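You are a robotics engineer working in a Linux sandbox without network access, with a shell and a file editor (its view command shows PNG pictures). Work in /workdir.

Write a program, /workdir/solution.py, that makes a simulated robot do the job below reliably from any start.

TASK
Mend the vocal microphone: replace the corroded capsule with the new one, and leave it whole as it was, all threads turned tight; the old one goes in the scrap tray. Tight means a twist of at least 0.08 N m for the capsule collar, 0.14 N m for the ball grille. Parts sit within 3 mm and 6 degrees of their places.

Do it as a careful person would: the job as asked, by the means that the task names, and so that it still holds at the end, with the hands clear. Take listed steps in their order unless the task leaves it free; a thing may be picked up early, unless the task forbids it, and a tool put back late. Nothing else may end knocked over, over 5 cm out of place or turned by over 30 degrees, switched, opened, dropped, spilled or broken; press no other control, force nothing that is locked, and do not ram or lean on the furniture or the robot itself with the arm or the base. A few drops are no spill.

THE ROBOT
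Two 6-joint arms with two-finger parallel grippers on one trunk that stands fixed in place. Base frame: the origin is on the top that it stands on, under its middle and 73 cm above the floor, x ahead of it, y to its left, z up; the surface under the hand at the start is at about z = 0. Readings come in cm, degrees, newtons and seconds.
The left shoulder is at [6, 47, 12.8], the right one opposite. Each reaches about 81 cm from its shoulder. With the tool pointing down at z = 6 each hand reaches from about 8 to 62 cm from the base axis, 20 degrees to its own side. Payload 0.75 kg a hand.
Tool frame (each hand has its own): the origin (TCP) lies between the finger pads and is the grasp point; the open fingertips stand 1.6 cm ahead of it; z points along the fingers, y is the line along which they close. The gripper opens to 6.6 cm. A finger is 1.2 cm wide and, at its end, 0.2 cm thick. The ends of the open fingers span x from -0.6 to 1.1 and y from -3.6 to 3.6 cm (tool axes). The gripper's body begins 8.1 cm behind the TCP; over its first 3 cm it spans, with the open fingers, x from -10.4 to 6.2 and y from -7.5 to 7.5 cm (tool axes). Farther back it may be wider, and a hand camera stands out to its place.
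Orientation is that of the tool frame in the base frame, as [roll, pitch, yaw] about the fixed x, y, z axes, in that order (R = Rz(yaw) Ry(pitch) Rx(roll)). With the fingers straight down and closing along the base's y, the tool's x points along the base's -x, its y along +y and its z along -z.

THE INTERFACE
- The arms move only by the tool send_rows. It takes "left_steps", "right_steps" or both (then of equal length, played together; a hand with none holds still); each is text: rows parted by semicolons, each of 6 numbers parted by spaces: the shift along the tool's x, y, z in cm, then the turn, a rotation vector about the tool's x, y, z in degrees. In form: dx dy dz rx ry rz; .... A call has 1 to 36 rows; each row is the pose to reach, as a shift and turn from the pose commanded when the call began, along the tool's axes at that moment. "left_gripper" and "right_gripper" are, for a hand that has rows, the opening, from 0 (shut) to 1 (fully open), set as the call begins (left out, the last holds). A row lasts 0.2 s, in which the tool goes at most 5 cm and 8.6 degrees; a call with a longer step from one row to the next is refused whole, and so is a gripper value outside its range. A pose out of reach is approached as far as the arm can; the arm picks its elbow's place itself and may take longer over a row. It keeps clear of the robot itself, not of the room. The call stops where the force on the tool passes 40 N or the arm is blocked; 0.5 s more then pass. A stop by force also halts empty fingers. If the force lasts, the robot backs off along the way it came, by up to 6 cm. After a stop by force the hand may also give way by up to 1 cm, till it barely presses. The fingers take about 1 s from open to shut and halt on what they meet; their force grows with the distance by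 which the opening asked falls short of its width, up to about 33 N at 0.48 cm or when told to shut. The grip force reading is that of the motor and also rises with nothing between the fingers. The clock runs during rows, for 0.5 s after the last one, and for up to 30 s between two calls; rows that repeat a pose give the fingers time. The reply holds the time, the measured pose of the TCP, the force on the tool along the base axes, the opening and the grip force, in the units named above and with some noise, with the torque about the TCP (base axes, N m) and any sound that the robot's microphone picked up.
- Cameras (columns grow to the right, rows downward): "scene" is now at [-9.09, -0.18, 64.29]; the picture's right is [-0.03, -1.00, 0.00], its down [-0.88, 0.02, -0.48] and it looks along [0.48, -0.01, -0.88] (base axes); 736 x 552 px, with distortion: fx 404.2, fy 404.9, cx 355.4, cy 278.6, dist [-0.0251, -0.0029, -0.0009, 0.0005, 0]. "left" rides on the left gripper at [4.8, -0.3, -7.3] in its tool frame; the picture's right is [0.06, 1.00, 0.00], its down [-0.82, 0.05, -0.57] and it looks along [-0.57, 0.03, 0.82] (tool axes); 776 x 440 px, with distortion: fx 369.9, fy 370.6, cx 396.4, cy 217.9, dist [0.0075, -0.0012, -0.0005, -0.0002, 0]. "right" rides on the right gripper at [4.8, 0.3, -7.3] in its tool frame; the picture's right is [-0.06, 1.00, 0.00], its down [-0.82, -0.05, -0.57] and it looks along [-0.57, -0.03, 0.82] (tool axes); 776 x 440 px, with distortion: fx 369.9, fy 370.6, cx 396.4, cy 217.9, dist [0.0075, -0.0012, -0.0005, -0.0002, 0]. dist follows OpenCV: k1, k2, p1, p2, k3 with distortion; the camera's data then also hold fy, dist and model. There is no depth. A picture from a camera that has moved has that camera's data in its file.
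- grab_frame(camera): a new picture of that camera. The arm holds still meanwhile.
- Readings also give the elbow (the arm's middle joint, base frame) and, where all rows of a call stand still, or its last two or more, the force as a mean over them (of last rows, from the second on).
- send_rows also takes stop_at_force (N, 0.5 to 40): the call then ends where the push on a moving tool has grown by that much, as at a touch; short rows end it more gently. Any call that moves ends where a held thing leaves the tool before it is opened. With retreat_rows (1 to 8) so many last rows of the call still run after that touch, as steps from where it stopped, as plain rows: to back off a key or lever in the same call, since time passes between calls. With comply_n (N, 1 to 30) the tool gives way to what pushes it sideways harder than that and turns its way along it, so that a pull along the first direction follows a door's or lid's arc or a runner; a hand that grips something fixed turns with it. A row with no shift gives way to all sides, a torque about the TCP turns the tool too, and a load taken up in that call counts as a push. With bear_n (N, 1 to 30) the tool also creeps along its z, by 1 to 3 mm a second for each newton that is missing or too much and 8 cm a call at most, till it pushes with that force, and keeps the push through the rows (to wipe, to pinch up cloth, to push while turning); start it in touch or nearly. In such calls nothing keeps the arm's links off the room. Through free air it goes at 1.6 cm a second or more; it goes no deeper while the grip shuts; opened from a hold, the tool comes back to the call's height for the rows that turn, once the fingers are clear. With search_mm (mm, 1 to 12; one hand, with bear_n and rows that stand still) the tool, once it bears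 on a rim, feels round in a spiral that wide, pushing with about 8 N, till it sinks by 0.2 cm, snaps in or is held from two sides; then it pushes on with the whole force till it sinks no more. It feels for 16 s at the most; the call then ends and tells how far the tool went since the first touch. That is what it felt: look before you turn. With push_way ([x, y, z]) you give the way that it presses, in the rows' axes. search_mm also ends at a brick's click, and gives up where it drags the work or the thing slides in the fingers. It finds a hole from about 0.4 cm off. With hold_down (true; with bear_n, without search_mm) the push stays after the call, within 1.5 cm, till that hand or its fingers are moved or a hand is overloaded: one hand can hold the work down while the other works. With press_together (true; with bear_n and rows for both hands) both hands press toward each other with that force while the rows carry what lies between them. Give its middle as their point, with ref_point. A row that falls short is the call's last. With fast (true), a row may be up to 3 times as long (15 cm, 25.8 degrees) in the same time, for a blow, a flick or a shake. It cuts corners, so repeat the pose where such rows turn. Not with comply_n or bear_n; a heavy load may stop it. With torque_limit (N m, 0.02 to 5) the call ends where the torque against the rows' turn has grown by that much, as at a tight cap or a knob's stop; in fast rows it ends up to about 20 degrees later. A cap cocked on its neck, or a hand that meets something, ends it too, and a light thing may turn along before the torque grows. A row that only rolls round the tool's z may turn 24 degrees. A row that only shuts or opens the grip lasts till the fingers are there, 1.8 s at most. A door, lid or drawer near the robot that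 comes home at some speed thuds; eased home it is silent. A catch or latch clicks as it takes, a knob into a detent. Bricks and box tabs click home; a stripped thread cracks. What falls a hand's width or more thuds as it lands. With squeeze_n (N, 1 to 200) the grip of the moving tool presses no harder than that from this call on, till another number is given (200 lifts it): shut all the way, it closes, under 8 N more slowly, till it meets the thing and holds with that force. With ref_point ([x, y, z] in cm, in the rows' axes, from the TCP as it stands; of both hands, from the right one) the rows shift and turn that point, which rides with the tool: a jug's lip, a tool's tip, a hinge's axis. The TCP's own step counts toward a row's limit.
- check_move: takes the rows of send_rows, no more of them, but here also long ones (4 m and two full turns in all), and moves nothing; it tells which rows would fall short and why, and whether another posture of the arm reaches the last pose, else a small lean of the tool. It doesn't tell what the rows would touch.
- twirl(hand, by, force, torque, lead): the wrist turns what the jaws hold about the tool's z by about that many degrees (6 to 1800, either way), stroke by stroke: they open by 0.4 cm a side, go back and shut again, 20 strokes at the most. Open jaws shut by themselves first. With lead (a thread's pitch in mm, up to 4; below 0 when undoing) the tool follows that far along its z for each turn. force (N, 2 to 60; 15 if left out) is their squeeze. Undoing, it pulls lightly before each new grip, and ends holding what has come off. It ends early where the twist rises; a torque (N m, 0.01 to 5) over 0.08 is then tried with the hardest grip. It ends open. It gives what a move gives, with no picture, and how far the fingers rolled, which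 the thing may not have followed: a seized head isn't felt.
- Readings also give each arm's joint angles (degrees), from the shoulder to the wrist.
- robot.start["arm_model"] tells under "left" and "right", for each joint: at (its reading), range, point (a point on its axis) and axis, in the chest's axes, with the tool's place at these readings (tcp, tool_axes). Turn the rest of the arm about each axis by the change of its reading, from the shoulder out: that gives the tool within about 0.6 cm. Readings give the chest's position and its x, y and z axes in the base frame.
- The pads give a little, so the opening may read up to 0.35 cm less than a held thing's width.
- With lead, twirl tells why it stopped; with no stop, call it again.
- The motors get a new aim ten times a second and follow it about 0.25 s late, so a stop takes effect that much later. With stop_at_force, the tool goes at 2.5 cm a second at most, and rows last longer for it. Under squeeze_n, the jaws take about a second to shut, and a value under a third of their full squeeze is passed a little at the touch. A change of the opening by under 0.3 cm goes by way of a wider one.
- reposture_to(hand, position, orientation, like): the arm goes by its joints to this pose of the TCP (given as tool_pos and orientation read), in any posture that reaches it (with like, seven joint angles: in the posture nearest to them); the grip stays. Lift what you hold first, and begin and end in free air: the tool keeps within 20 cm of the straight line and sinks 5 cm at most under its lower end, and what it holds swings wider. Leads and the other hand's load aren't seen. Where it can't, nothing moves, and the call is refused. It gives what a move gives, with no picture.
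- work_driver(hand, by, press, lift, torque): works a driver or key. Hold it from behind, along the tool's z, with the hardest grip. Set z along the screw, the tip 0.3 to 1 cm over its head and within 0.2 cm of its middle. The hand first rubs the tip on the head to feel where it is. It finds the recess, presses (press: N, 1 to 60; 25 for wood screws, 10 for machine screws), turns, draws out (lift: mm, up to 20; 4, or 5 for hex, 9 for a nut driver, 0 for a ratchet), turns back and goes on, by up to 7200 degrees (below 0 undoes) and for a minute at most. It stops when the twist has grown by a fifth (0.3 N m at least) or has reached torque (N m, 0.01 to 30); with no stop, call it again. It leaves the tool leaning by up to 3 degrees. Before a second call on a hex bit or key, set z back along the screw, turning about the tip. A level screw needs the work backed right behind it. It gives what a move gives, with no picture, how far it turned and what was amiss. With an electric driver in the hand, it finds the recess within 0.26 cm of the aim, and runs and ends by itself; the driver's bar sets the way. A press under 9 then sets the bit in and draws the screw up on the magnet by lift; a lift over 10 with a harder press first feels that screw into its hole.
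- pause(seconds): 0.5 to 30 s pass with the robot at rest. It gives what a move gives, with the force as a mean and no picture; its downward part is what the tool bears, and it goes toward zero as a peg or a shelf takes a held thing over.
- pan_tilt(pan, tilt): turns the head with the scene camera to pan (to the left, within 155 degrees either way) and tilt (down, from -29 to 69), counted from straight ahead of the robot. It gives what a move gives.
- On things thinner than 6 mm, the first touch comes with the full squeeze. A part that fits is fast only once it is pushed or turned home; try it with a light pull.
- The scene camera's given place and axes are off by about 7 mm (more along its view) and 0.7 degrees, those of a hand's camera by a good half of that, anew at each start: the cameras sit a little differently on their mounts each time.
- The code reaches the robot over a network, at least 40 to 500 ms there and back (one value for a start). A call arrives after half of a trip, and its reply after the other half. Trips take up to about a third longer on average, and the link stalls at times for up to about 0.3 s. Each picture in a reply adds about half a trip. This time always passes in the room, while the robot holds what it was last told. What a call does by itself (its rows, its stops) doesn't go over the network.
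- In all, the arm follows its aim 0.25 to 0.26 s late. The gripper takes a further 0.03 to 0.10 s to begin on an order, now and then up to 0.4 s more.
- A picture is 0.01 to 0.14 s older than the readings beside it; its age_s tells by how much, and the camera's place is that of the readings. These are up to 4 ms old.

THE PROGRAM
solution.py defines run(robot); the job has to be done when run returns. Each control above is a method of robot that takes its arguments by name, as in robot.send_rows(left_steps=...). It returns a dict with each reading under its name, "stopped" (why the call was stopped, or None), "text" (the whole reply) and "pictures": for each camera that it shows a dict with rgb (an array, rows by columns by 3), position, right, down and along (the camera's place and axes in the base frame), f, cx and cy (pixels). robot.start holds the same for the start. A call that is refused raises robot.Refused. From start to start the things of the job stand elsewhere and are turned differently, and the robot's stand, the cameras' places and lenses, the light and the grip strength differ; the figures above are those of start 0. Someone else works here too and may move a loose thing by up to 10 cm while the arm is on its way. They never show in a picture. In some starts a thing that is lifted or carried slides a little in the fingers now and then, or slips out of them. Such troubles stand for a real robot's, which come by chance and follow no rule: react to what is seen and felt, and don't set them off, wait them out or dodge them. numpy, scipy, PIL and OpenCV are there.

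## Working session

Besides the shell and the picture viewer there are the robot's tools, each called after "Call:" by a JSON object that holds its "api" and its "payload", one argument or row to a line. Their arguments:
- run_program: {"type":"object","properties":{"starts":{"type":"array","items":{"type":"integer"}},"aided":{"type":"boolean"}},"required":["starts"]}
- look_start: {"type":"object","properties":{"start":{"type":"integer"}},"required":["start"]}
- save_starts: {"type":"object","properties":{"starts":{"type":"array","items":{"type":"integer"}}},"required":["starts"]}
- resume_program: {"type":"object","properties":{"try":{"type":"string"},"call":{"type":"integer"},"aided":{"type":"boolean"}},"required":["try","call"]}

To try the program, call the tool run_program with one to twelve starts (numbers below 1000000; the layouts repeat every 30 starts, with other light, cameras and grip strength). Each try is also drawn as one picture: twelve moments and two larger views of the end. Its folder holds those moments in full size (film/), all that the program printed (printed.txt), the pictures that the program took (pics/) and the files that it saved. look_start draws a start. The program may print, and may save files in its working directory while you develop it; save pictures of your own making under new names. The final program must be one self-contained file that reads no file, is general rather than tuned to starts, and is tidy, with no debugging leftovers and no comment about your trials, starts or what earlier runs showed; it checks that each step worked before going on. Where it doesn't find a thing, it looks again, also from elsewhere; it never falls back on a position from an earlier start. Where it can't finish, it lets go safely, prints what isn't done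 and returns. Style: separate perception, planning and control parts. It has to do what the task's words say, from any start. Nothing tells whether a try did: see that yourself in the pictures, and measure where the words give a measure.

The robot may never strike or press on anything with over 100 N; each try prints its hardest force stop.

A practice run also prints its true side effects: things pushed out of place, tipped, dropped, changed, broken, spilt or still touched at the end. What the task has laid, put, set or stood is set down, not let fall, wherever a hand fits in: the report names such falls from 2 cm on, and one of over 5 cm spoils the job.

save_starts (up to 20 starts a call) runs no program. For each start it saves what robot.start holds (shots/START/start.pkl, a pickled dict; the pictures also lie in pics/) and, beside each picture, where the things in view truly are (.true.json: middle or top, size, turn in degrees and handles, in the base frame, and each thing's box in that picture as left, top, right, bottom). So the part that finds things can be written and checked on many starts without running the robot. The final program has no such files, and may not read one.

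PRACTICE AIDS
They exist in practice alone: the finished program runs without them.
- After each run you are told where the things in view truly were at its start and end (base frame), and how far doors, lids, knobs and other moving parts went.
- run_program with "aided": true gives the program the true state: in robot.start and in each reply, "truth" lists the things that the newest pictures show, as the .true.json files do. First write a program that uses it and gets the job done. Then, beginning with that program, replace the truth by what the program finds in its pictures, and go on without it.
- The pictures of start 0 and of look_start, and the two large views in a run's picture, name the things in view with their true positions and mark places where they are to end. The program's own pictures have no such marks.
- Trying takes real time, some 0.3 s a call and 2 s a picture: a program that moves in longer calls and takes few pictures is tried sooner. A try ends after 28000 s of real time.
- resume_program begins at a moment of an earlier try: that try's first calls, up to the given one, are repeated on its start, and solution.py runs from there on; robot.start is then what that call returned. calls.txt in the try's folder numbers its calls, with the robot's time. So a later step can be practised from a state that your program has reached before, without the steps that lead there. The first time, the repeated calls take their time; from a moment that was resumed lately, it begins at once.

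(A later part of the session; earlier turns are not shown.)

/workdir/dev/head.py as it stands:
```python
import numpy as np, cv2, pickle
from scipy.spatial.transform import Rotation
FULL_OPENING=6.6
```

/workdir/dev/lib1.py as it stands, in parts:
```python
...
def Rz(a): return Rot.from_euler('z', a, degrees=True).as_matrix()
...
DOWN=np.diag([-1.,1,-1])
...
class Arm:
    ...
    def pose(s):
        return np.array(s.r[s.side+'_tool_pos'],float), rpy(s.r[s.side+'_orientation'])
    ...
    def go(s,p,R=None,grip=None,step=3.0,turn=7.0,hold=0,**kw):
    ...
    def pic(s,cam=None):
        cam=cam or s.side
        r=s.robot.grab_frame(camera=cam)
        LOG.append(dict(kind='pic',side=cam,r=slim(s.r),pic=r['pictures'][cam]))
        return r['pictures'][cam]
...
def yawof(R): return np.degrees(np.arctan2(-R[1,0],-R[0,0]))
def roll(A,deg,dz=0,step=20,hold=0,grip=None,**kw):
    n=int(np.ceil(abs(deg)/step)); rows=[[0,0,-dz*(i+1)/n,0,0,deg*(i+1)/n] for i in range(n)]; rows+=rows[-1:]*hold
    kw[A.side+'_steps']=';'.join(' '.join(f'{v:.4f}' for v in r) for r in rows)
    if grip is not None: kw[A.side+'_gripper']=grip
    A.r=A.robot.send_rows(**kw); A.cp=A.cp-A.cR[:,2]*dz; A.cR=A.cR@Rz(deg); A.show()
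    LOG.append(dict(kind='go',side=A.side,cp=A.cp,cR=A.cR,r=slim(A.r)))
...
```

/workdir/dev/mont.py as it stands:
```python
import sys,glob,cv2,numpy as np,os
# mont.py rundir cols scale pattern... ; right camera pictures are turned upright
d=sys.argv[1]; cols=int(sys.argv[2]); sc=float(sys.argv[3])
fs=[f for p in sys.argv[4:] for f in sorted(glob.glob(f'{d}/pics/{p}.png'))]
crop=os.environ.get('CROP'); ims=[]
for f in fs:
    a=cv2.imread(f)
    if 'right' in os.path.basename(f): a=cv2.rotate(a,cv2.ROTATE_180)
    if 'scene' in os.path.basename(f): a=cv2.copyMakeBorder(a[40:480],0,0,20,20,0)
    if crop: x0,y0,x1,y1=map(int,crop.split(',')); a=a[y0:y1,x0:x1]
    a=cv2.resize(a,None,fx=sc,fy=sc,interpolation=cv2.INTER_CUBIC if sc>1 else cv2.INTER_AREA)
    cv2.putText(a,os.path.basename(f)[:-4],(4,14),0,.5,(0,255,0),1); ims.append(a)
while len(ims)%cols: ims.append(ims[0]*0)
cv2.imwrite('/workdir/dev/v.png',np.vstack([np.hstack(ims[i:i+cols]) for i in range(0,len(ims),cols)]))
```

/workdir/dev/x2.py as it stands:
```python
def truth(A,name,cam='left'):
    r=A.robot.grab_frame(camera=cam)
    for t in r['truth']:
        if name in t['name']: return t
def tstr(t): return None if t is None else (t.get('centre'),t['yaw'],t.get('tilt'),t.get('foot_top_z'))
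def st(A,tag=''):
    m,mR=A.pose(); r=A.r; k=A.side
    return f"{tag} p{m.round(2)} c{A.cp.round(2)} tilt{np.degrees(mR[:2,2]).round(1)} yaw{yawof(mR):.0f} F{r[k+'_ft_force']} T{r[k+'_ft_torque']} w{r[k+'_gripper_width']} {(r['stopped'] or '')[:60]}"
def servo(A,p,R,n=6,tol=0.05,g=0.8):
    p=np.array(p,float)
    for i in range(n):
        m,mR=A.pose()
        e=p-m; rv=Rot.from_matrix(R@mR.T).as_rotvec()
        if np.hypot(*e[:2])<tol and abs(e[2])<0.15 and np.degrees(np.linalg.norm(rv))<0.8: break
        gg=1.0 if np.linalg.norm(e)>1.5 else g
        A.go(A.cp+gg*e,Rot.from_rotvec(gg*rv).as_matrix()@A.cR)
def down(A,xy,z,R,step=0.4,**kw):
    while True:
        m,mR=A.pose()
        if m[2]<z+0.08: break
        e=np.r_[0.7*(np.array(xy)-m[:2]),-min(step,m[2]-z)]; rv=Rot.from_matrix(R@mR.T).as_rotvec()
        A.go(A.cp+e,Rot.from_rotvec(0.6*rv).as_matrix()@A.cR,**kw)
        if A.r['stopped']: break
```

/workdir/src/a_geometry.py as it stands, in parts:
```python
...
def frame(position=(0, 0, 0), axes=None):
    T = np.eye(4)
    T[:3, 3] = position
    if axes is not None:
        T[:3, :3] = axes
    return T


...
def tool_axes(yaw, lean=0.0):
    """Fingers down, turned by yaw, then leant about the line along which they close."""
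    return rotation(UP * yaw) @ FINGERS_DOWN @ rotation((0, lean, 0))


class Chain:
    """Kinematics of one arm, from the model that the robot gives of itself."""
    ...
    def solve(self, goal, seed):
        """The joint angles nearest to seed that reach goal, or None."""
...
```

```bash
cd /workdir && head -9 runs/021_start8/printed.txt | cut -c1-200;  CROP=238,60,538,330 python3 dev/mont.py runs/021_start8 6 0.9 '*_left'
```

```text
up p[20.   10.15 19.41] c[20.   10.02 20.78] tilt[-0.1  0.6] yaw-1 F[0.8, -1.4, -3.5] T[-0.2, -0.02, 0.03] w4.65  ([19.8, 10.0, 13.8], -16.0, 0, [13.1, 14.4])
([25.4, 29.4, 1.5], -117.0, 0, [0.0, 2.9])
down p[25.57 29.5   1.88] c[24.9  29.89  2.09] tilt[0.2 0.2] yaw0 F[1.1, 0.2, 3.7] T[0.01, 0.14, 0.02] w4.6 
grip p[25.46 29.5   1.71] c[24.9  29.89  2.09] tilt[-0.2  0.1] yaw-0 F[-1.0, 0.4, 1.4] T[0.04, -0.02, -0.01] w2.72  ([25.4, 29.4, 1.5], -117.0, 0, [0.0, 2.9])
over p[19.78  9.86 19.76] c[19.76  9.94 20.28] tilt[0.1 0. ] yaw0 F[1.5, -3.4, -0.7] T[-0.2, -0.03, 0.01] w2.72  ([19.5, 9.7, 19.4], -117.0, 0, [17.9, 20.9])
(0, 0) over p[20.05 10.09 18.93] c[20 ([19.7, 10.0, 18.6], -117.0, 1, [17.1, 20.1])
     in p[20.   10.2  16.56] c[20.   10.18 16.81] tilt[ 0.2 -0.6] yaw0 F[0.4, -2.6, 2.7] T[0.17, 0.11, 0.01] w2.72  ([19.7, 10.1, 16.2], -117.0, 0, [14.8, 17.7])
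(0.1, 0) over p[20.16 10.15 18.8 ] c[20 ([19.9, 10.1, 18.4], -117.0, 0, [16.9, 19.8])
     in p[20.1  10.19 16.17] c[20.13 10.11 15.92] tilt[0.2 0.2] yaw0 F[0.2, -1.1, 10.9] T[0.24, 0.13, 0.02] w2.72  ([19.8, 10.1, 15.9], -117.0, 0, [14.4, 17.3])
```

View /workdir/dev/v.png

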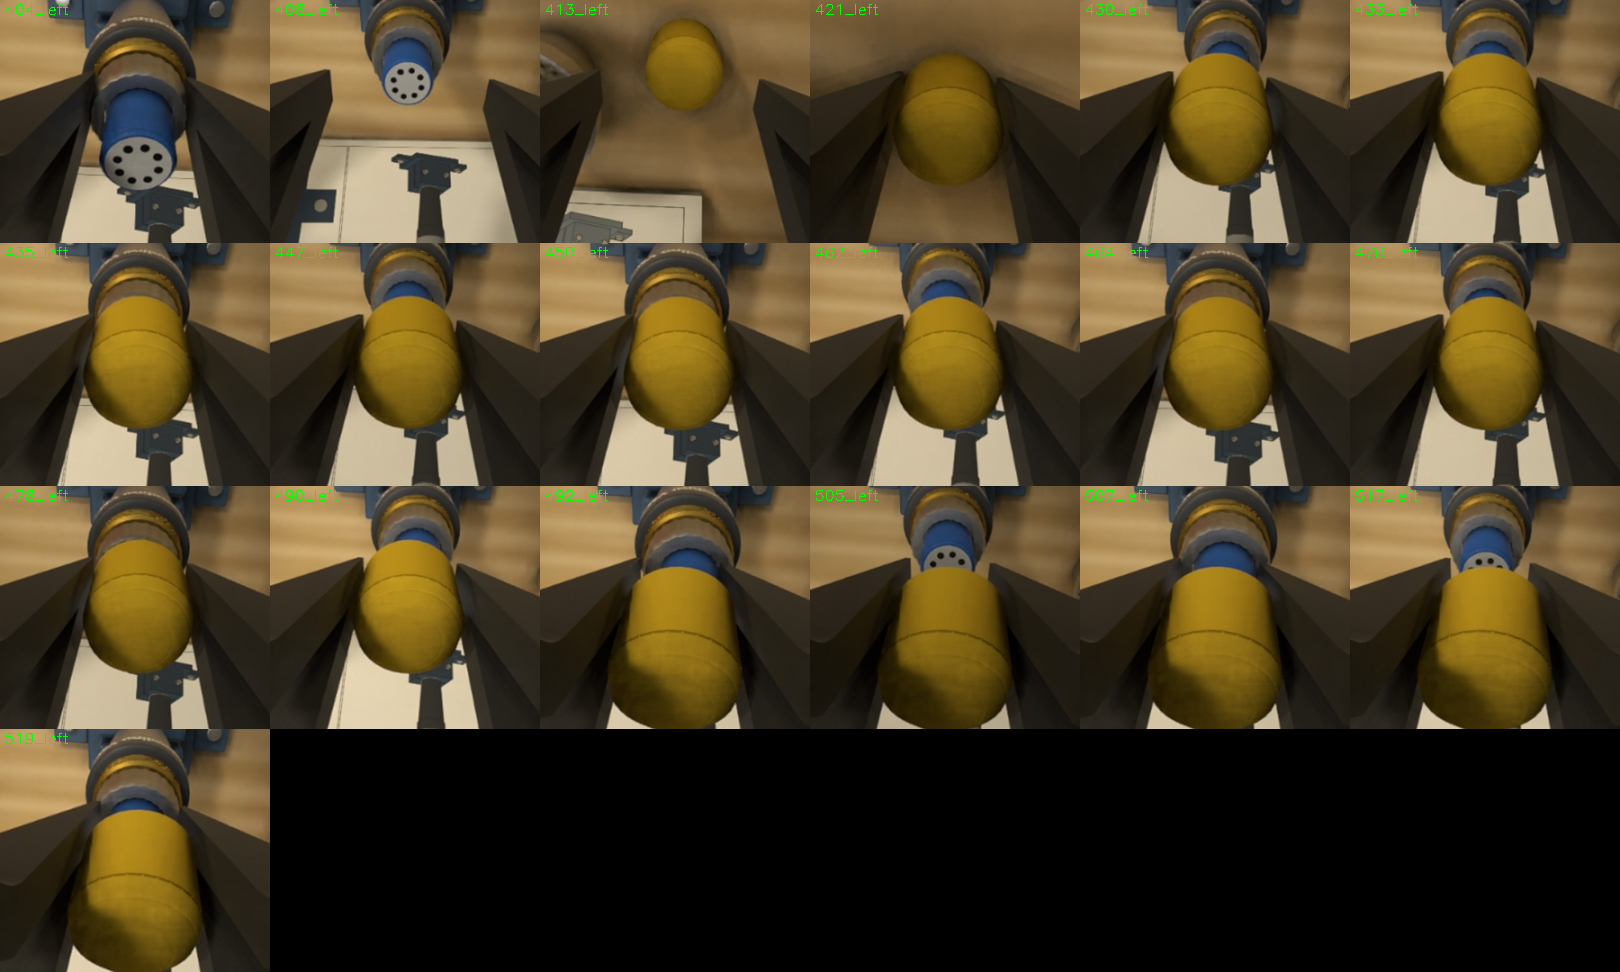

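```bash
cd /workdir && awk '$1>364 && $4=="grab_frame"{printf "%s ", $1}' runs/021_start8/calls.txt; cat dev/lib1.py dev/x2.py > solution.py && cat >> solution.py <<'E'
def run(robot):
    A=Arm.__new__(Arm); A.robot=robot; A.side='left'; A.quiet=True
    A.r=robot.pause(seconds=0.5); A.cp=np.array([20.13,10.11,15.92]); A.cR=A.pose()[1]
    A.go(A.cp,grip=0.7,hold=3); A.go(A.cp+[0,0,5],step=1); print(st(A,'up'),tstr(truth(A,'filter')))
    A.go([26.9,22.8,21],DOWN,grip=1);A.go([26.9,22.8,11],DOWN); servo(A,[26.9,22.8,9],DOWN)
    t=truth(A,'grille'); print(tstr(t))
    down(A,np.array(t['centre'][:2])+[0.1,0.1],3.3,DOWN,step=0.8); print(st(A,'down'))
    A.go(A.cp,grip=0,squeeze_n=20,hold=5); print(st(A,'grip'),tstr(truth(A,'grille')))
    A.go(A.cp+[0,0,20]); A.go([19.8,10,23],DOWN); servo(A,[19.8,10,22],DOWN)
    t=truth(A,'grille'); print(st(A,'over'),tstr(t)); off=np.array(t['centre'][:2])-A.pose()[0][:2]
    for d in [(0,0),(0.15,0),(0,0.15),(-0.2,0),(0,-0.25),(0.35,0),(0,0)]:
        xy=np.array([19.8,10])-off+d
        servo(A,[*xy,21.6],DOWN); down(A,xy,20.8,DOWN,step=0.35)
        t=truth(A,'grille'); print(d,st(A,'over')[:30],tstr(t))
        A.go(A.cp+[0,0,-5.7],step=0.25,hold=2)
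        print('    ',st(A,'in'),tstr(truth(A,'grille')))
        A.go(A.cp+[0,0,7],step=1)
E
```

```text
368 373 380 389 392 394 406 408 420 422 434 436 447 449 462 464 474 476 
```

Call:
{"api": "resume_program", "payload": {
  "try": "021_start8",
  "call": 408,
  "aided": true
}}

```text
start 8: the program ran to its end; ended at 746 s after 134 calls; force stops 0; side effects: vocal grille is still touched; picture: runs/022_start8/film.png
truly, at the start (base frame, cm): new capsule middle [16.3, 17.1, 2.0], turned 74.0 degrees; ball grille middle [19.8, 10.0, 15.1], turned -90.0 degrees; scrap tray top [12.6, -1.2, 0.4], turned -65.0 degrees; diffuser leaflet middle [56.7, -42.0, 13.3], turned -90.0 degrees; diffuser frame middle [27.3, -42.0, 1.6], turned -90.0 degrees; extra long block middle [40.8, -25.5, 5.3], turned -91.0 degrees; medium block middle [24.8, -58.5, 2.8], turned -99.0 degrees; microphone leaflet middle [42.6, 9.9, 13.3], turned -90.0 degrees; short block middle [32.8, -25.5, 1.5], turned -91.0 degrees; long block middle [24.8, -25.5, 4.0], turned -83.0 degrees; capsule stand middle [16.8, 23.0, 1.3], turned -90.0 degrees; extra long block middle [32.8, -17.5, 5.3], turned -85.0 degrees; short block middle [40.8, -17.5, 1.5], turned -94.0 degrees; long block middle [24.8, -17.5, 4.0], turned -94.0 degrees; short block middle [16.8, -25.5, 1.5], turned -83.0 degrees
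truly, at the end (base frame, cm): pop filter middle [19.9, 10.0, 15.9], turned -112.0 degrees; capsule collar middle [19.8, 10.0, 13.8], turned -16.0 degrees; ball grille middle [19.8, 10.0, 20.7], turned -79.0 degrees; corroded capsule middle [11.1, 28.7, 2.0], turned -120.0 degrees; scrap tray top [12.6, -1.2, 0.4], turned -65.0 degrees; scrap tray middle [12.6, -1.2, 1.4], turned -65.0 degrees; long block middle [24.8, -17.5, 4.0], turned -94.0 degrees; medium block middle [16.8, -17.5, 2.8], turned -88.0 degrees; extra long block middle [32.8, -17.5, 5.3], turned -85.0 degrees; capsule stand middle [16.8, 23.0, 1.3], turned -90.0 degrees; long block middle [24.8, -25.5, 4.0], turned -83.0 degrees; short block middle [16.8, -25.5, 1.5], turned -83.0 degrees; microphone leaflet middle [42.6, 9.9, 13.3], turned -90.0 degrees; short block middle [40.8, -17.5, 1.5], turned -94.0 degrees; extra long block middle [40.8, -25.5, 5.3], turned -91.0 degrees; diffuser frame middle [27.3, -42.0, 1.6], turned -90.0 degrees
up p[20.03 10.2  19.77] c[20.13 10.11 20.92] tilt[-0.3  1.5] yaw0 F[0.2, 0.1, -3.3] T[-0.19, -0.05, 0.01] w4.64  ([19.8, 10.1, 15.9], -117.0, 0, [14.4, 17.3])
([26.9, 22.8, 2.9], -81.0, 0, [0.0, 5.8])
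down p[27.03 22.89  3.35] c[27.11 23.06  3.48] tilt[0.1 0.1] yaw1 F[1.0, -0.7, 2.0] T[0.12, 0.2, 0.03] w6.6 
grip p[26.98 22.94  3.26] c[27.11 23.06  3.48] tilt[0.1 0.1] yaw0 F[-1.3, 1.3, 5.5] T[0.05, -0.03, 0.0] w4.84  ([26.9, 22.8, 2.9], -81.0, 0, [0.0, 5.8])
over p[19.96  9.97 21.78] c[19.92 10.11 22.13] tilt[-0.1  0.3] yaw-0 F[1.3, -4.9, 1.2] T[-0.15, -0.15, 0.01] w4.85  ([19.7, 9.8, 21.4], -82.0, 1, [18.4, 24.3])
(0, 0) over p[19.98 10.19 20.81] c[20 ([19.7, 10.1, 20.4], -81.0, 0, [17.5, 23.3])
     in p[20.02 10.12 15.81] c[20.08 10.13 15.15] tilt[ 0.5 -0.8] yaw0 F[-0.1, -0.1, 16.3] T[0.22, 0.16, -0.03] w4.84  ([19.8, 10.0, 15.4], -81.0, 0, [12.5, 18.4])
(0.15, 0) over p[20.23 10.2  20.87] c[20 ([20.0, 10.1, 20.5], -81.0, 1, [17.5, 23.4])
     in p[20.07 10.11 15.58] c[20.29 10.17 15.16] tilt[ 0.2 -0.9] yaw-1 F[0.2, 2.2, 10.7] T[0.2, 0.12, 0.0] w4.78  ([19.8, 10.0, 15.4], -81.0, 0, [12.5, 18.4])
(0, 0.15) over p[20.02 10.28 20.71] c[20 ([19.7, 10.2, 20.5], -80.0, 0, [17.6, 23.5])
     in p[20.08 10.13 15.4 ] c[20.15 10.26 15.02] tilt[ 0.  -0.2] yaw0 F[-0.3, -2.1, 9.8] T[0.17, 0.09, -0.02] w4.71  ([19.8, 10.0, 15.4], -80.0, 0, [12.5, 18.4])
(-0.2, 0) over p[19.85 10.2  20.76] c[19 ([19.5, 10.1, 20.7], -80.0, 1, [17.7, 23.7])
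     in p[20.01 10.11 15.46] c[19.64 10.03 15.17] tilt[ 0.5 -0.5] yaw0 F[1.3, -0.5, 8.5] T[0.18, 0.1, 0.0] w4.73  ([19.8, 10.0, 15.4], -79.0, 0, [12.5, 18.4])
(0, -0.25) over p[20.08  9.93 20.86] c[20 ([19.9, 9.8, 20.7], -80.0, 1, [17.7, 23.6])
     in p[20.   10.01 15.89] c[20.02 10.03 15.86] tilt[ 0.1 -1. ] yaw-0 F[0.2, -0.1, 6.1] T[0.25, 0.12, 0.03] w4.76  ([19.9, 9.9, 15.8], -80.0, 1, [12.8, 18.7])
(0.35, 0) over p[20.47 10.18 20.67] c[20 ([20.3, 10.0, 20.5], -79.0, 1, [17.6, 23.5])
     in p[20.11 10.12 15.21] c[20.34 10.09 14.93] tilt[-0.1 -0.2] yaw-0 F[-1.9, 1.4, 9.6] T[0.18, 0.07, -0.01] w4.74  ([19.8, 10.0, 15.4], -79.0, 0, [12.5, 18.4])
(0, 0) over p[20.09 10.19 20.8 ] c[20 ([19.8, 10.1, 20.9], -79.0, 1, [17.9, 23.9])
     in p[20.05 10.11 15.32] c[20.04 10.14 15.07] tilt[ 0.4 -0.3] yaw-0 F[0.3, -2.1, 10.1] T[0.19, 0.09, 0.01] w4.74  ([19.8, 10.0, 15.4], -79.0, 0, [12.5, 18.4])
```

```bash
cd /workdir && awk '$1>408 && $4=="grab_frame"{printf "%s ", $1}' runs/022_start8/calls.txt;  CROP=188,30,588,440 python3 dev/mont.py runs/022_start8 7 0.6 '*_left'
```

```text
412 421 431 440 453 455 467 469 482 484 498 500 508 510 524 526 539 541 
```

View /workdir/dev/v.png

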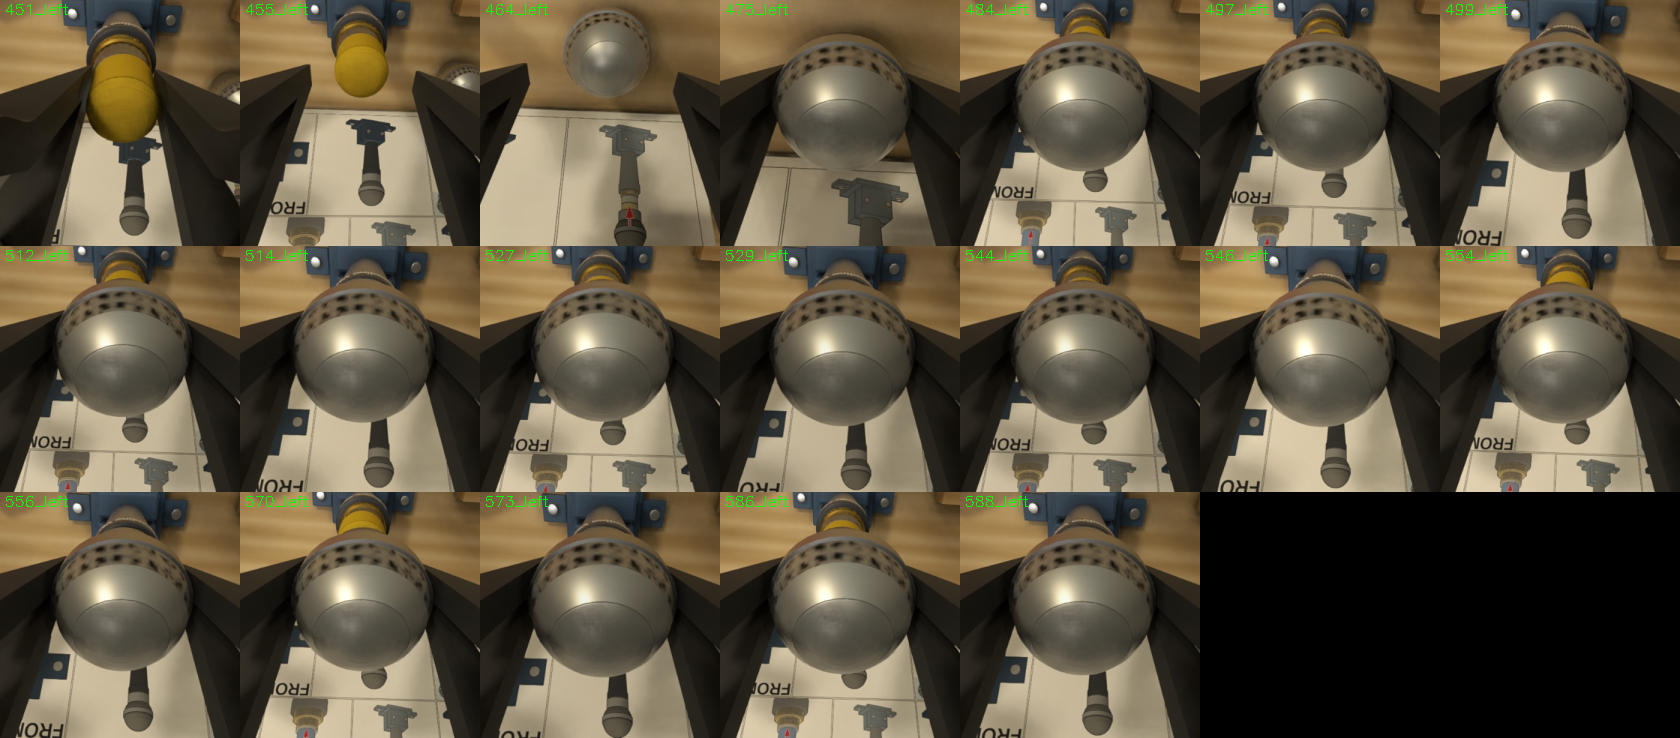

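```bash
cd /workdir && cat dev/lib1.py dev/x2.py > solution.py && cat >> solution.py <<'E'
def snd(A): return [l for l in A.r['text'].split('\n') if not l.startswith(('right','left','chest','head','t:'))]
def run(robot):
    A=Arm.__new__(Arm); A.robot=robot; A.side='left'; A.quiet=True
    A.r=robot.pause(seconds=0.5); A.cp=np.array([20.08,10.13,15.15]); A.cR=DOWN
    A.go(A.cp+[0,0,0.6],grip=1,hold=3)
    P=np.array([19.97,10.1,15.8])
    for k in range(7):
        R=Rz(70)@DOWN
        if k: roll(A,-170)
        else: A.go(A.cp,R)
        servo(A,P,R,n=4,tol=0.07)
        A.go(A.cp,grip=0,squeeze_n=200,hold=4)
        T=[]
        if k<6:
            roll(A,170,dz=-0.05,step=12,torque_limit=0.2)
        else:
            for i in range(24):
                roll(A,4,step=4,hold=2); t=truth(A,'grille'); T.append((round(yawof(A.pose()[1])),t['yaw'],A.r['left_ft_torque'][2],*snd(A)))
            print(T)
        print(st(A,'turn'),tstr(truth(A,'grille')))
        A.go(A.cp,grip=1,hold=2)
        P[2]-=0.04
    A.go(A.cp+[0,0,7]); A.pic()
E
```

```text
(no output)
```

Call:
{"api": "resume_program", "payload": {
  "try": "022_start8",
  "call": 455,
  "aided": true
}}

```text
start 8: the program ran to its end; ended at 756 s after 97 calls; force stops 0; side effects: none; picture: runs/023_start8/film.png
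truly, at the start (base frame, cm): new capsule middle [16.3, 17.1, 2.0], turned 74.0 degrees; ball grille middle [19.8, 10.0, 15.1], turned -90.0 degrees; scrap tray top [12.6, -1.2, 0.4], turned -65.0 degrees; diffuser leaflet middle [56.7, -42.0, 13.3], turned -90.0 degrees; diffuser frame middle [27.3, -42.0, 1.6], turned -90.0 degrees; extra long block middle [40.8, -25.5, 5.3], turned -91.0 degrees; medium block middle [24.8, -58.5, 2.8], turned -99.0 degrees; microphone leaflet middle [42.6, 9.9, 13.3], turned -90.0 degrees; short block middle [32.8, -25.5, 1.5], turned -91.0 degrees; long block middle [24.8, -25.5, 4.0], turned -83.0 degrees; capsule stand middle [16.8, 23.0, 1.3], turned -90.0 degrees; extra long block middle [32.8, -17.5, 5.3], turned -85.0 degrees; short block middle [40.8, -17.5, 1.5], turned -94.0 degrees; long block middle [24.8, -17.5, 4.0], turned -94.0 degrees; short block middle [16.8, -25.5, 1.5], turned -83.0 degrees
truly, at the end (base frame, cm): ball grille middle [19.8, 10.0, 15.1], turned -82.0 degrees; corroded capsule middle [11.1, 28.7, 2.0], turned -120.0 degrees; scrap tray top [12.6, -1.2, 0.4], turned -65.0 degrees; scrap tray middle [12.6, -1.2, 1.4], turned -65.0 degrees; long block middle [24.8, -17.5, 4.0], turned -94.0 degrees; medium block middle [16.8, -17.5, 2.8], turned -88.0 degrees; extra long block middle [32.8, -17.5, 5.3], turned -85.0 degrees; long block middle [24.8, -25.5, 4.0], turned -83.0 degrees; capsule stand middle [16.8, 23.0, 1.3], turned -90.0 degrees; short block middle [16.8, -25.5, 1.5], turned -83.0 degrees; microphone leaflet middle [42.6, 9.9, 13.3], turned -90.0 degrees; short block middle [40.8, -17.5, 1.5], turned -94.0 degrees; extra long block middle [40.8, -25.5, 5.3], turned -91.0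 degrees; diffuser frame middle [27.3, -42.0, 1.6], turned -90.0 degrees
turn p[20.02 10.17 15.79] c[20.14  9.84 16.25] tilt[0.2 0.4] yaw-99 F[-2.2, 3.0, -0.5] T[0.14, -0.48, 0.03] w4.83  ([19.8, 10.0, 15.4], 109.0, 0, [12.5, 18.3])
turn p[20.02 10.22 15.79] c[20.14  9.84 16.2 ] tilt[0.2 0.7] yaw-99 F[-3.9, 7.2, 1.2] T[0.01, -0.52, 0.04] w4.88  ([19.8, 10.0, 15.3], -60.0, 0, [12.4, 18.3])
turn p[20.03 10.1  15.53] c[19.96 10.13 16.32] tilt[0.2 0.2] yaw-100 F[2.8, -6.3, -1.0] T[0.25, -0.44, 0.05] w4.82  ([19.8, 10.0, 15.3], 131.0, 0, [12.4, 18.2])
turn p[20.02 10.15 15.53] c[19.99 10.05 16.37] tilt[0.1 0.1] yaw-99 F[1.9, -5.0, -0.9] T[0.12, -0.03, 0.07] w4.79  ([19.8, 10.0, 15.3], -38.0, 0, [12.3, 18.2])
turn p[20.   10.09 15.5 ] c[19.99 10.05 16.32] tilt[ 0.1 -0.1] yaw-99 F[1.8, -4.2, 0.1] T[0.06, -0.01, 0.05] w4.83  ([19.8, 10.0, 15.2], 154.0, 0, [12.3, 18.1])
turn p[20.01 10.18 15.5 ] c[19.99 10.05 16.27] tilt[0.1 0.1] yaw-99 F[1.1, -3.2, 0.2] T[0.17, 0.14, 0.03] w4.83  ([19.8, 10.0, 15.2], -15.0, 0, [12.2, 18.1])
[(67, -16.0, 0.04), (63, -20.0, 0.04), (58, -24.0, 0.04), (55, -27.0, 0.06), (51, -31.0, 0.03), (47, -35.0, 0.05), (42, -40.0, 0.0), (39, -43.0, 0.09), (35, -47.0, 0.08), (31, -51.0, 0.04), (27, -55.0, 0.08), (23, -59.0, 0.08), (19, -63.0, 0.14), (16, -66.0, 0.19), (12, -69.0, 0.23), (8, -73.0, 0.24), (5, -77.0, 0.26), (1, -81.0, 0.27), (-1, -82.0, 0.7), (-5, -82.0, 0.82), (-5, -82.0, 1.43), (-9, -82.0, 1.32), (-17, -82.0, 0.68), (-19, -82.0, 1.07)]
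turn p[19.25 10.42 15.56] c[19.75  9.76 16.3 ] tilt[-0.9  1.3] yaw-19 F[-7.5, 8.7, 3.4] T[0.29, -0.09, 1.07] w4.8  ([19.8, 10.0, 15.1], -82.0, 0, [12.2, 18.1])
```

```bash
cd /workdir
python3 - <<'E'
import cv2,numpy as np
ims=[cv2.resize(cv2.imread(f'shots/{i}/pics/000_scene.png')[100:500,60:600],None,fx=.6,fy=.6,interpolation=cv2.INTER_AREA) for i in range(30)]
for i,a in enumerate(ims): cv2.putText(a,str(i),(4,16),0,.6,(0,255,0),2)
cv2.imwrite('dev/v.png',np.vstack([np.hstack(ims[i:i+6]) for i in range(0,30,6)]))
E
```

```text
(no output)
```

View /workdir/dev/v.png

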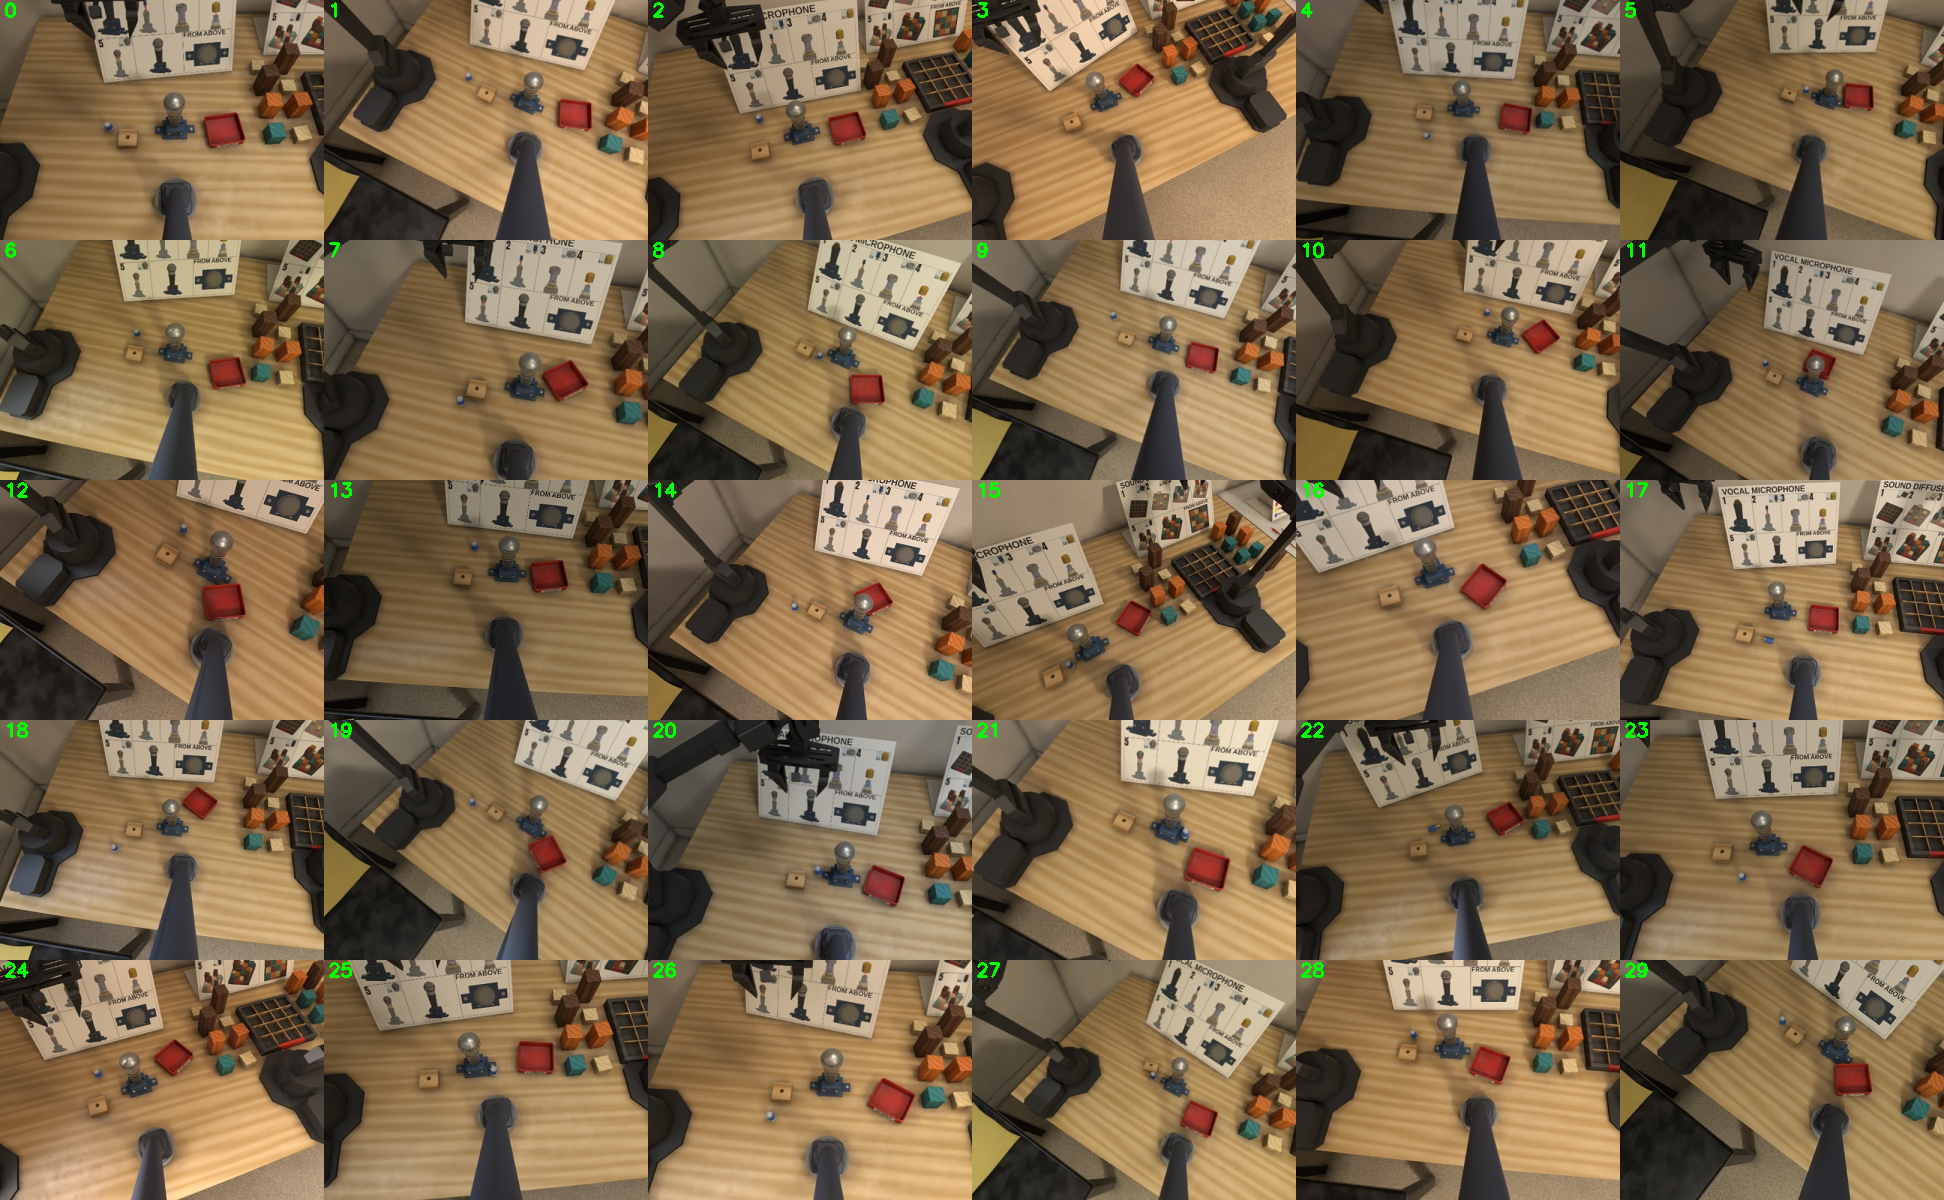

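```bash
cd /workdir && cat dev/head.py src/a_geometry.py > dev/geo.py && cd dev && python3 - <<'E'
from geo import *
np.set_printoptions(precision=1,suppress=True,linewidth=200)
s=pickle.load(open('../shots/0/start.pkl','rb')); c=Chain(s,'left')
print(c.limits.T); print(c.points,c.axes.round(2))
print({k:(v if k!='rgb' else v.shape) for k,v in s['pictures']['left'].items()})
for i in range(30):
    t=pickle.load(open(f'../shots/{i}/start.pkl','rb')); print(i,t['left_tool_pos'],t['left_orientation'],t['right_tool_pos'],t['chest position'],np.round(t['pictures']['left']['f']),np.round(t['pictures']['left']['dist'][0],3),end=' | ' if i%2==0 else '\n')
for p in [(20,10,24),(20,0,24),(15,-5,24),(15,25,24),(25,25,24),(10,20,24),(20,25,4),(20,0,15)]:
  for yaw,lean in [(0,0),(-65,0),(-65,25),(-65,-25),(0,25),(0,-25),(-150,0),(60,0)]:
    q=c.solve(frame(p,tool_axes(yaw,lean)),c.home)
    print(p,yaw,lean,q, '' if q is None or ((q>c.limits[:,0])&(q<c.limits[:,1])).all() else 'LIMIT')
print(tool_axes(0,25).round(2))
E
grep -h -o "stopped[^|]*" /workdir/runs/01*/printed.txt | sort | uniq -c | sort -rn | head
```

```text
[[-175. -104.    2. -175. -105. -175.]
 [ 175.   70.  178.  175.  126.  175.]]
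[[ 6.  47.   8. ]
 [ 6.  47.  12.8]
 [12.6 35.6 40.4]
 [21.8 19.6 48.1]
 [26.5 11.7 52. ]
 [26.4 11.8 41.5]] [[ 0.   0.  -1. ]
 [ 0.9  0.5  0. ]
 [ 0.9  0.5  0. ]
 [-0.5  0.8 -0.4]
 [ 0.9  0.5  0. ]
 [ 0.  -0.   1. ]]
{'position': array([21.5, 11.6, 39.4]), 'right': array([-0.1,  1. ,  0. ]), 'down': array([0.8, 0. , 0.6]), 'along': array([ 0.6,  0. , -0.8]), 'f': 369.9, 'cx': 396.4, 'cy': 217.9, 'fy': 370.6, 'dist': array([ 0., -0., -0., -0.,  0.]), 'model': 'radial', 'age_s': 0.013, 'rgb': (440, 776, 3)}
0 [26.36, 11.94, 32.03] [179.2, -0.4, 179.8] [30.07, -47.07, 32.54] [-0.01, -0.01, 12.81] 370.0 0.008 | 1 [26.86, 23.06, 34.14] [179.4, -0.5, 179.9] [30.1, -46.97, 33.67] [-0.0, -0.0, 12.8] 370.0 0.008
2 [27.24, 9.57, 29.45] [179.2, -0.3, 179.8] [39.67, -47.06, 28.94] [-0.01, 0.02, 12.8] 370.0 0.008 | 3 [26.65, 11.16, 29.45] [179.2, -0.4, 179.8] [39.68, -46.92, 28.71] [-0.02, 0.01, 12.8] 370.0 0.008
4 [27.93, 21.71, 29.59] [179.4, -0.5, 179.8] [39.71, -47.09, 29.09] [0.01, -0.01, 12.79] 370.0 0.008 | 5 [27.22, 9.67, 29.46] [179.2, -0.4, 179.8] [39.69, -47.04, 28.95] [0.0, -0.0, 12.81] 370.0 0.008
6 [36.16, 36.03, 29.58] [179.8, -0.7, -180.0] [39.71, -47.12, 29.09] [-0.01, 0.01, 12.81] 370.0 0.008 | 7 [31.0, 17.01, 29.52] [179.4, -0.5, 179.9] [39.69, -46.92, 29.22] [-0.01, -0.02, 12.8] 370.0 0.008
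8 [36.9, 37.35, 29.6] [179.7, -0.6, -180.0] [39.68, -47.01, 29.1] [0.0, 0.01, 12.81] 370.0 0.008 | 9 [29.83, 29.33, 29.59] [179.5, -0.6, 179.9] [39.67, -47.09, 28.89] [-0.01, 0.01, 12.79] 370.0 0.008
10 [26.39, 11.75, 32.12] [179.2, -0.4, 179.8] [30.07, -47.03, 32.46] [0.01, 0.0, 12.79] 370.0 0.008 | 11 [27.13, 37.35, 29.68] [179.6, -0.6, -180.0] [39.67, -46.95, 29.12] [-0.0, 0.0, 12.79] 370.0 0.008
12 [26.04, 32.75, 36.91] [179.6, -0.6, 179.9] [30.05, -46.99, 32.52] [-0.02, 0.0, 12.78] 370.0 0.008 | 13 [27.24, 9.58, 29.44] [179.2, -0.4, 179.8] [39.68, -46.93, 28.9] [-0.02, 0.01, 12.79] 370.0 0.008
14 [38.99, 43.58, 29.54] [179.9, -0.9, -180.0] [39.71, -46.96, 29.01] [0.0, 0.0, 12.8] 370.0 0.008 | 15 [28.33, 21.18, 29.55] [179.3, -0.5, 179.8] [39.71, -46.95, 29.17] [-0.0, 0.0, 12.8] 370.0 0.008
16 [27.8, 7.89, 29.44] [179.2, -0.4, 179.7] [39.73, -46.97, 29.29] [-0.0, -0.02, 12.79] 370.0 0.008 | 17 [36.85, 35.21, 29.54] [179.7, -0.8, 179.9] [39.69, -46.96, 28.94] [-0.0, 0.0, 12.8] 370.0 0.008
18 [34.65, 36.47, 32.36] [179.7, -0.7, 180.0] [30.07, -47.0, 32.49] [0.01, -0.0, 12.81] 370.0 0.008 | 19 [28.12, 31.02, 33.47] [179.5, -0.6, 180.0] [30.09, -46.96, 33.01] [0.02, 0.01, 12.79] 370.0 0.008
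20 [26.64, 11.19, 29.46] [179.2, -0.4, 179.8] [39.66, -46.98, 28.84] [0.01, -0.02, 12.8] 370.0 0.008 | 21 [28.21, 30.97, 32.86] [179.5, -0.5, 180.0] [30.02, -46.99, 32.49] [-0.0, 0.02, 12.79] 370.0 0.008
22 [28.24, 6.03, 29.4] [179.2, -0.4, 179.7] [39.7, -46.93, 29.12] [0.01, 0.0, 12.79] 370.0 0.008 | 23 [31.64, 38.56, 29.62] [179.7, -0.6, 180.0] [39.67, -47.05, 29.11] [-0.02, 0.01, 12.8] 370.0 0.008
24 [27.03, 10.12, 29.45] [179.2, -0.4, 179.7] [39.67, -46.94, 29.05] [-0.01, 0.02, 12.81] 370.0 0.008 | 25 [26.14, 12.28, 29.51] [179.4, -0.3, 179.9] [39.69, -47.09, 29.06] [-0.01, -0.01, 12.8] 370.0 0.008
26 [26.31, 11.98, 29.47] [179.2, -0.5, 179.7] [39.68, -46.93, 28.63] [0.0, -0.01, 12.78] 370.0 0.008 | 27 [27.82, 39.6, 37.99] [179.7, -0.6, -180.0] [30.07, -46.99, 32.46] [-0.01, -0.02, 12.8] 370.0 0.008
28 [37.0, 38.82, 29.57] [179.7, -0.7, 179.9] [39.7, -47.0, 29.08] [0.0, -0.01, 12.8] 370.0 0.008 | 29 [24.12, 34.23, 36.28] [179.6, -0.5, -180.0] [30.08, -47.0, 32.5] [-0.0, -0.01, 12.8] 370.0 0.008
(20, 10, 24) 0 0 [69.2  7.1 78.8  0.  94.1 69.2] 
(20, 10, 24) -65 0 [69.3  7.1 78.8  0.  94.1  4.2] 
(20, 10, 24) -65 25 [ 68.5  25.7  55.    1.8 124.3   4.2] 
(20, 10, 24) -65 -25 [ 70.4  -9.  101.5  -2.6  62.7   6. ] 
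(20, 10, 24) 0 25 [ 58.7  14.6  72.1  22.1 105.8  62.4] 
(20, 10, 24) 0 -25 [ 81.4   2.8  87.9 -24.7  85.7  82.5] 
(20, 10, 24) -150 0 [ 69.3   7.1  78.8  -0.   94.1 -80.8] 
(20, 10, 24) 60 0 [ 69.2   7.1  78.8   0.   94.  129.2] 
(20, 0, 24) 0 0 [ 73.4  30.   44.2   0.  105.8  73.4] 
(20, 0, 24) -65 0 [ 73.4  30.   44.1   0.  105.8   8.4] 
(20, 0, 24) -65 25 None 
(20, 0, 24) -65 -25 [75.1  9.3 79.5 -4.6 66.7 11. ] 
(20, 0, 24) 0 25 [ 64.5  40.   30.3  25.8 118.5  75.1] 
(20, 0, 24) 0 -25 [ 83.2  24.   57.8 -24.9  94.6  80.4] 
(20, 0, 24) -150 0 [ 73.4  30.   44.2  -0.  105.8 -76.6] 
(20, 0, 24) 60 0 [ 73.4  30.   44.3   0.  105.7 133.4] 
(15, -5, 24) 0 0 None 
(15, -5, 24) -65 0 None 
(15, -5, 24) -65 25 None 
(15, -5, 24) -65 -25 [83.  17.7 67.5 -7.9 71.1 19. ] 
(15, -5, 24) 0 25 None 
(15, -5, 24) 0 -25 [ 89.4  39.5  31.1 -26.2 107.2  81. ] 
(15, -5, 24) -150 0 None 
(15, -5, 24) 60 0 None 
(15, 25, 24) 0 0 [ 67.7 -22.9 110.6   0.   92.3  67.7] 
(15, 25, 24) -65 0 [ 67.7 -22.9 110.6   0.   92.3   2.7] 
(15, 25, 24) -65 25 [ 67.   -7.   99.4   0.9 112.7   2.1] 
(15, 25, 24) -65 -25 [ 69.2 -39.6 125.1  -1.9  69.7   4.5] 
(15, 25, 24) 0 25 [ 51.6 -14.8 107.2  19.9 103.   53.4] 
(15, 25, 24) 0 -25 [ 88.5 -26.4 116.8 -24.9  89.   88.8] 
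(15, 25, 24) -150 0 [ 67.8 -22.9 110.6  -0.   92.3 -82.3] 
(15, 25, 24) 60 0 [ 67.7 -23.  110.6   0.   92.3 127.7] 
(25, 25, 24) 0 0 [ 49.1 -12.9 101.8   0.   91.1  49.1] 
(25, 25, 24) -65 0 [ 49.2 -12.9 101.8  -0.   91.1 -15.9] 
(25, 25, 24) -65 25 [ 52.7   2.5  88.3  -5.6 113.6 -13.5] 
(25, 25, 24) -65 -25 [ 42.9 -28.2 118.1   9.9  67.  -24.1] 
(25, 25, 24) 0 25 [ 38.7  -1.5  93.1  16.1 107.7  41. ] 
(25, 25, 24) 0 -25 [ 64.3 -21.8 113.3 -22.9  78.1  67. ] 
(25, 25, 24) -150 0 [  49.2  -13.   101.9   -0.    91.1 -100.9] 
(25, 25, 24) 60 0 [ 49.1 -13.  101.9   0.   91.1 109.1] 
(10, 20, 24) 0 0 [ 81.5 -16.3 105.    0.   91.3  81.5] 
(10, 20, 24) -65 0 [ 81.6 -16.3 105.    0.   91.3  16.5] 
(10, 20, 24) -65 25 [ 77.7  -0.9  92.5   5.8 112.8  13.7] 
(10, 20, 24) -65 -25 [ 88.7 -31.6 120.4 -10.5  68.4  25.6] 
(10, 20, 24) 0 25 [ 65.2 -11.7 104.2  22.8  97.9  66.3] 
(10, 20, 24) 0 -25 [ 99.3 -16.2 108.4 -24.6  91.8  99.4] 
(10, 20, 24) -150 0 [ 81.6 -16.3 105.   -0.   91.3 -68.5] 
(10, 20, 24) 60 0 [ 81.5 -16.3 105.    0.   91.3 141.5] 
(20, 25, 4) 0 0 [ 57.5  -5.4 135.4   0.1  50.   57.4] 
(20, 25, 4) -65 0 [ 57.5  -5.4 135.4  -0.   50.1  -7.5] 
(20, 25, 4) -65 25 [ 59.3  10.6 119.   -2.5  75.3  -4.5] 
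(20, 25, 4) -65 -25 [ 54.  -18.  152.6  12.9  21.3 -22.1] 
(20, 25, 4) 0 25 [ 44.4   5.9 125.7  18.7  67.9  34.3] 
(20, 25, 4) 0 -25 [ 75.8  -8.4 143.5 -35.8  44.3 101.7] 
(20, 25, 4) -150 0 [ 57.5  -5.4 135.4  -0.1  50.  -92.5] 
(20, 25, 4) 60 0 [ 57.5  -5.4 135.4   0.1  50.  117.4] 
(20, 0, 15) 0 0 [73.4 27.4 66.   0.  86.7 73.3] 
(20, 0, 15) -65 0 [73.4 27.4 65.9  0.  86.7  8.4] 
(20, 0, 15) -65 25 None 
(20, 0, 15) -65 -25 [75.1 11.4 93.9 -5.5 50.2 12.7] 
(20, 0, 15) 0 25 [64.5 35.  56.6 22.8 99.  65.9] 
(20, 0, 15) 0 -25 [ 83.2  24.1  74.9 -25.3  79.   87.6] 
(20, 0, 15) -150 0 [ 73.4  27.4  66.   -0.   86.7 -76.6] 
(20, 0, 15) 60 0 [ 73.4  27.4  66.    0.   86.6 133.4] 
[[-0.9  0.  -0.4]
 [ 0.   1.   0. ]
 [ 0.4  0.  -0.9]]
      2 stopped in row 9 (left hand): the force on the tool changed by as much as was asked; the commanded pose now lies on the row's line, as far along as the tool got 
      1 stopped', 'text', 't', 'left_tool_pos', 'left_orientation', 'left_ft_force', 'left_ft_torque', 'left_gripper_width', 'left_gripper_force', 'left_joint angles', 'left_elbow', 'right_tool_pos', 'right_orientation', 'right_ft_force', 'right_ft_torque', 'right_gripper_width', 'right_gripper_force', 'right_joint angles', 'right_elbow', 'chest position', 'chest axes', 'head pan, tilt', 'taken', 'truth', 'pictures', 'arm_model']
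      1 stopped in row 7 (left hand): the held thing left the tool; the commanded pose is now the measured one 
      1 stopped in row 7 (left hand): the force on the tool changed by as much as was asked; the commanded pose now lies on the row's line, as far along as the tool got 
      1 stopped in row 4 (left hand): the force on the tool changed by as much as was asked; the commanded pose now lies on the row's line, as far along as the tool got 
      1 stopped in row 10 (left hand): the force on the tool changed by as much as was asked; the commanded pose now lies on the row's line, as far along as the tool got 
      1 stopped in row 1 (left hand): the arm was blocked (hand on the other arm); the commanded pose is now the measured one 
```

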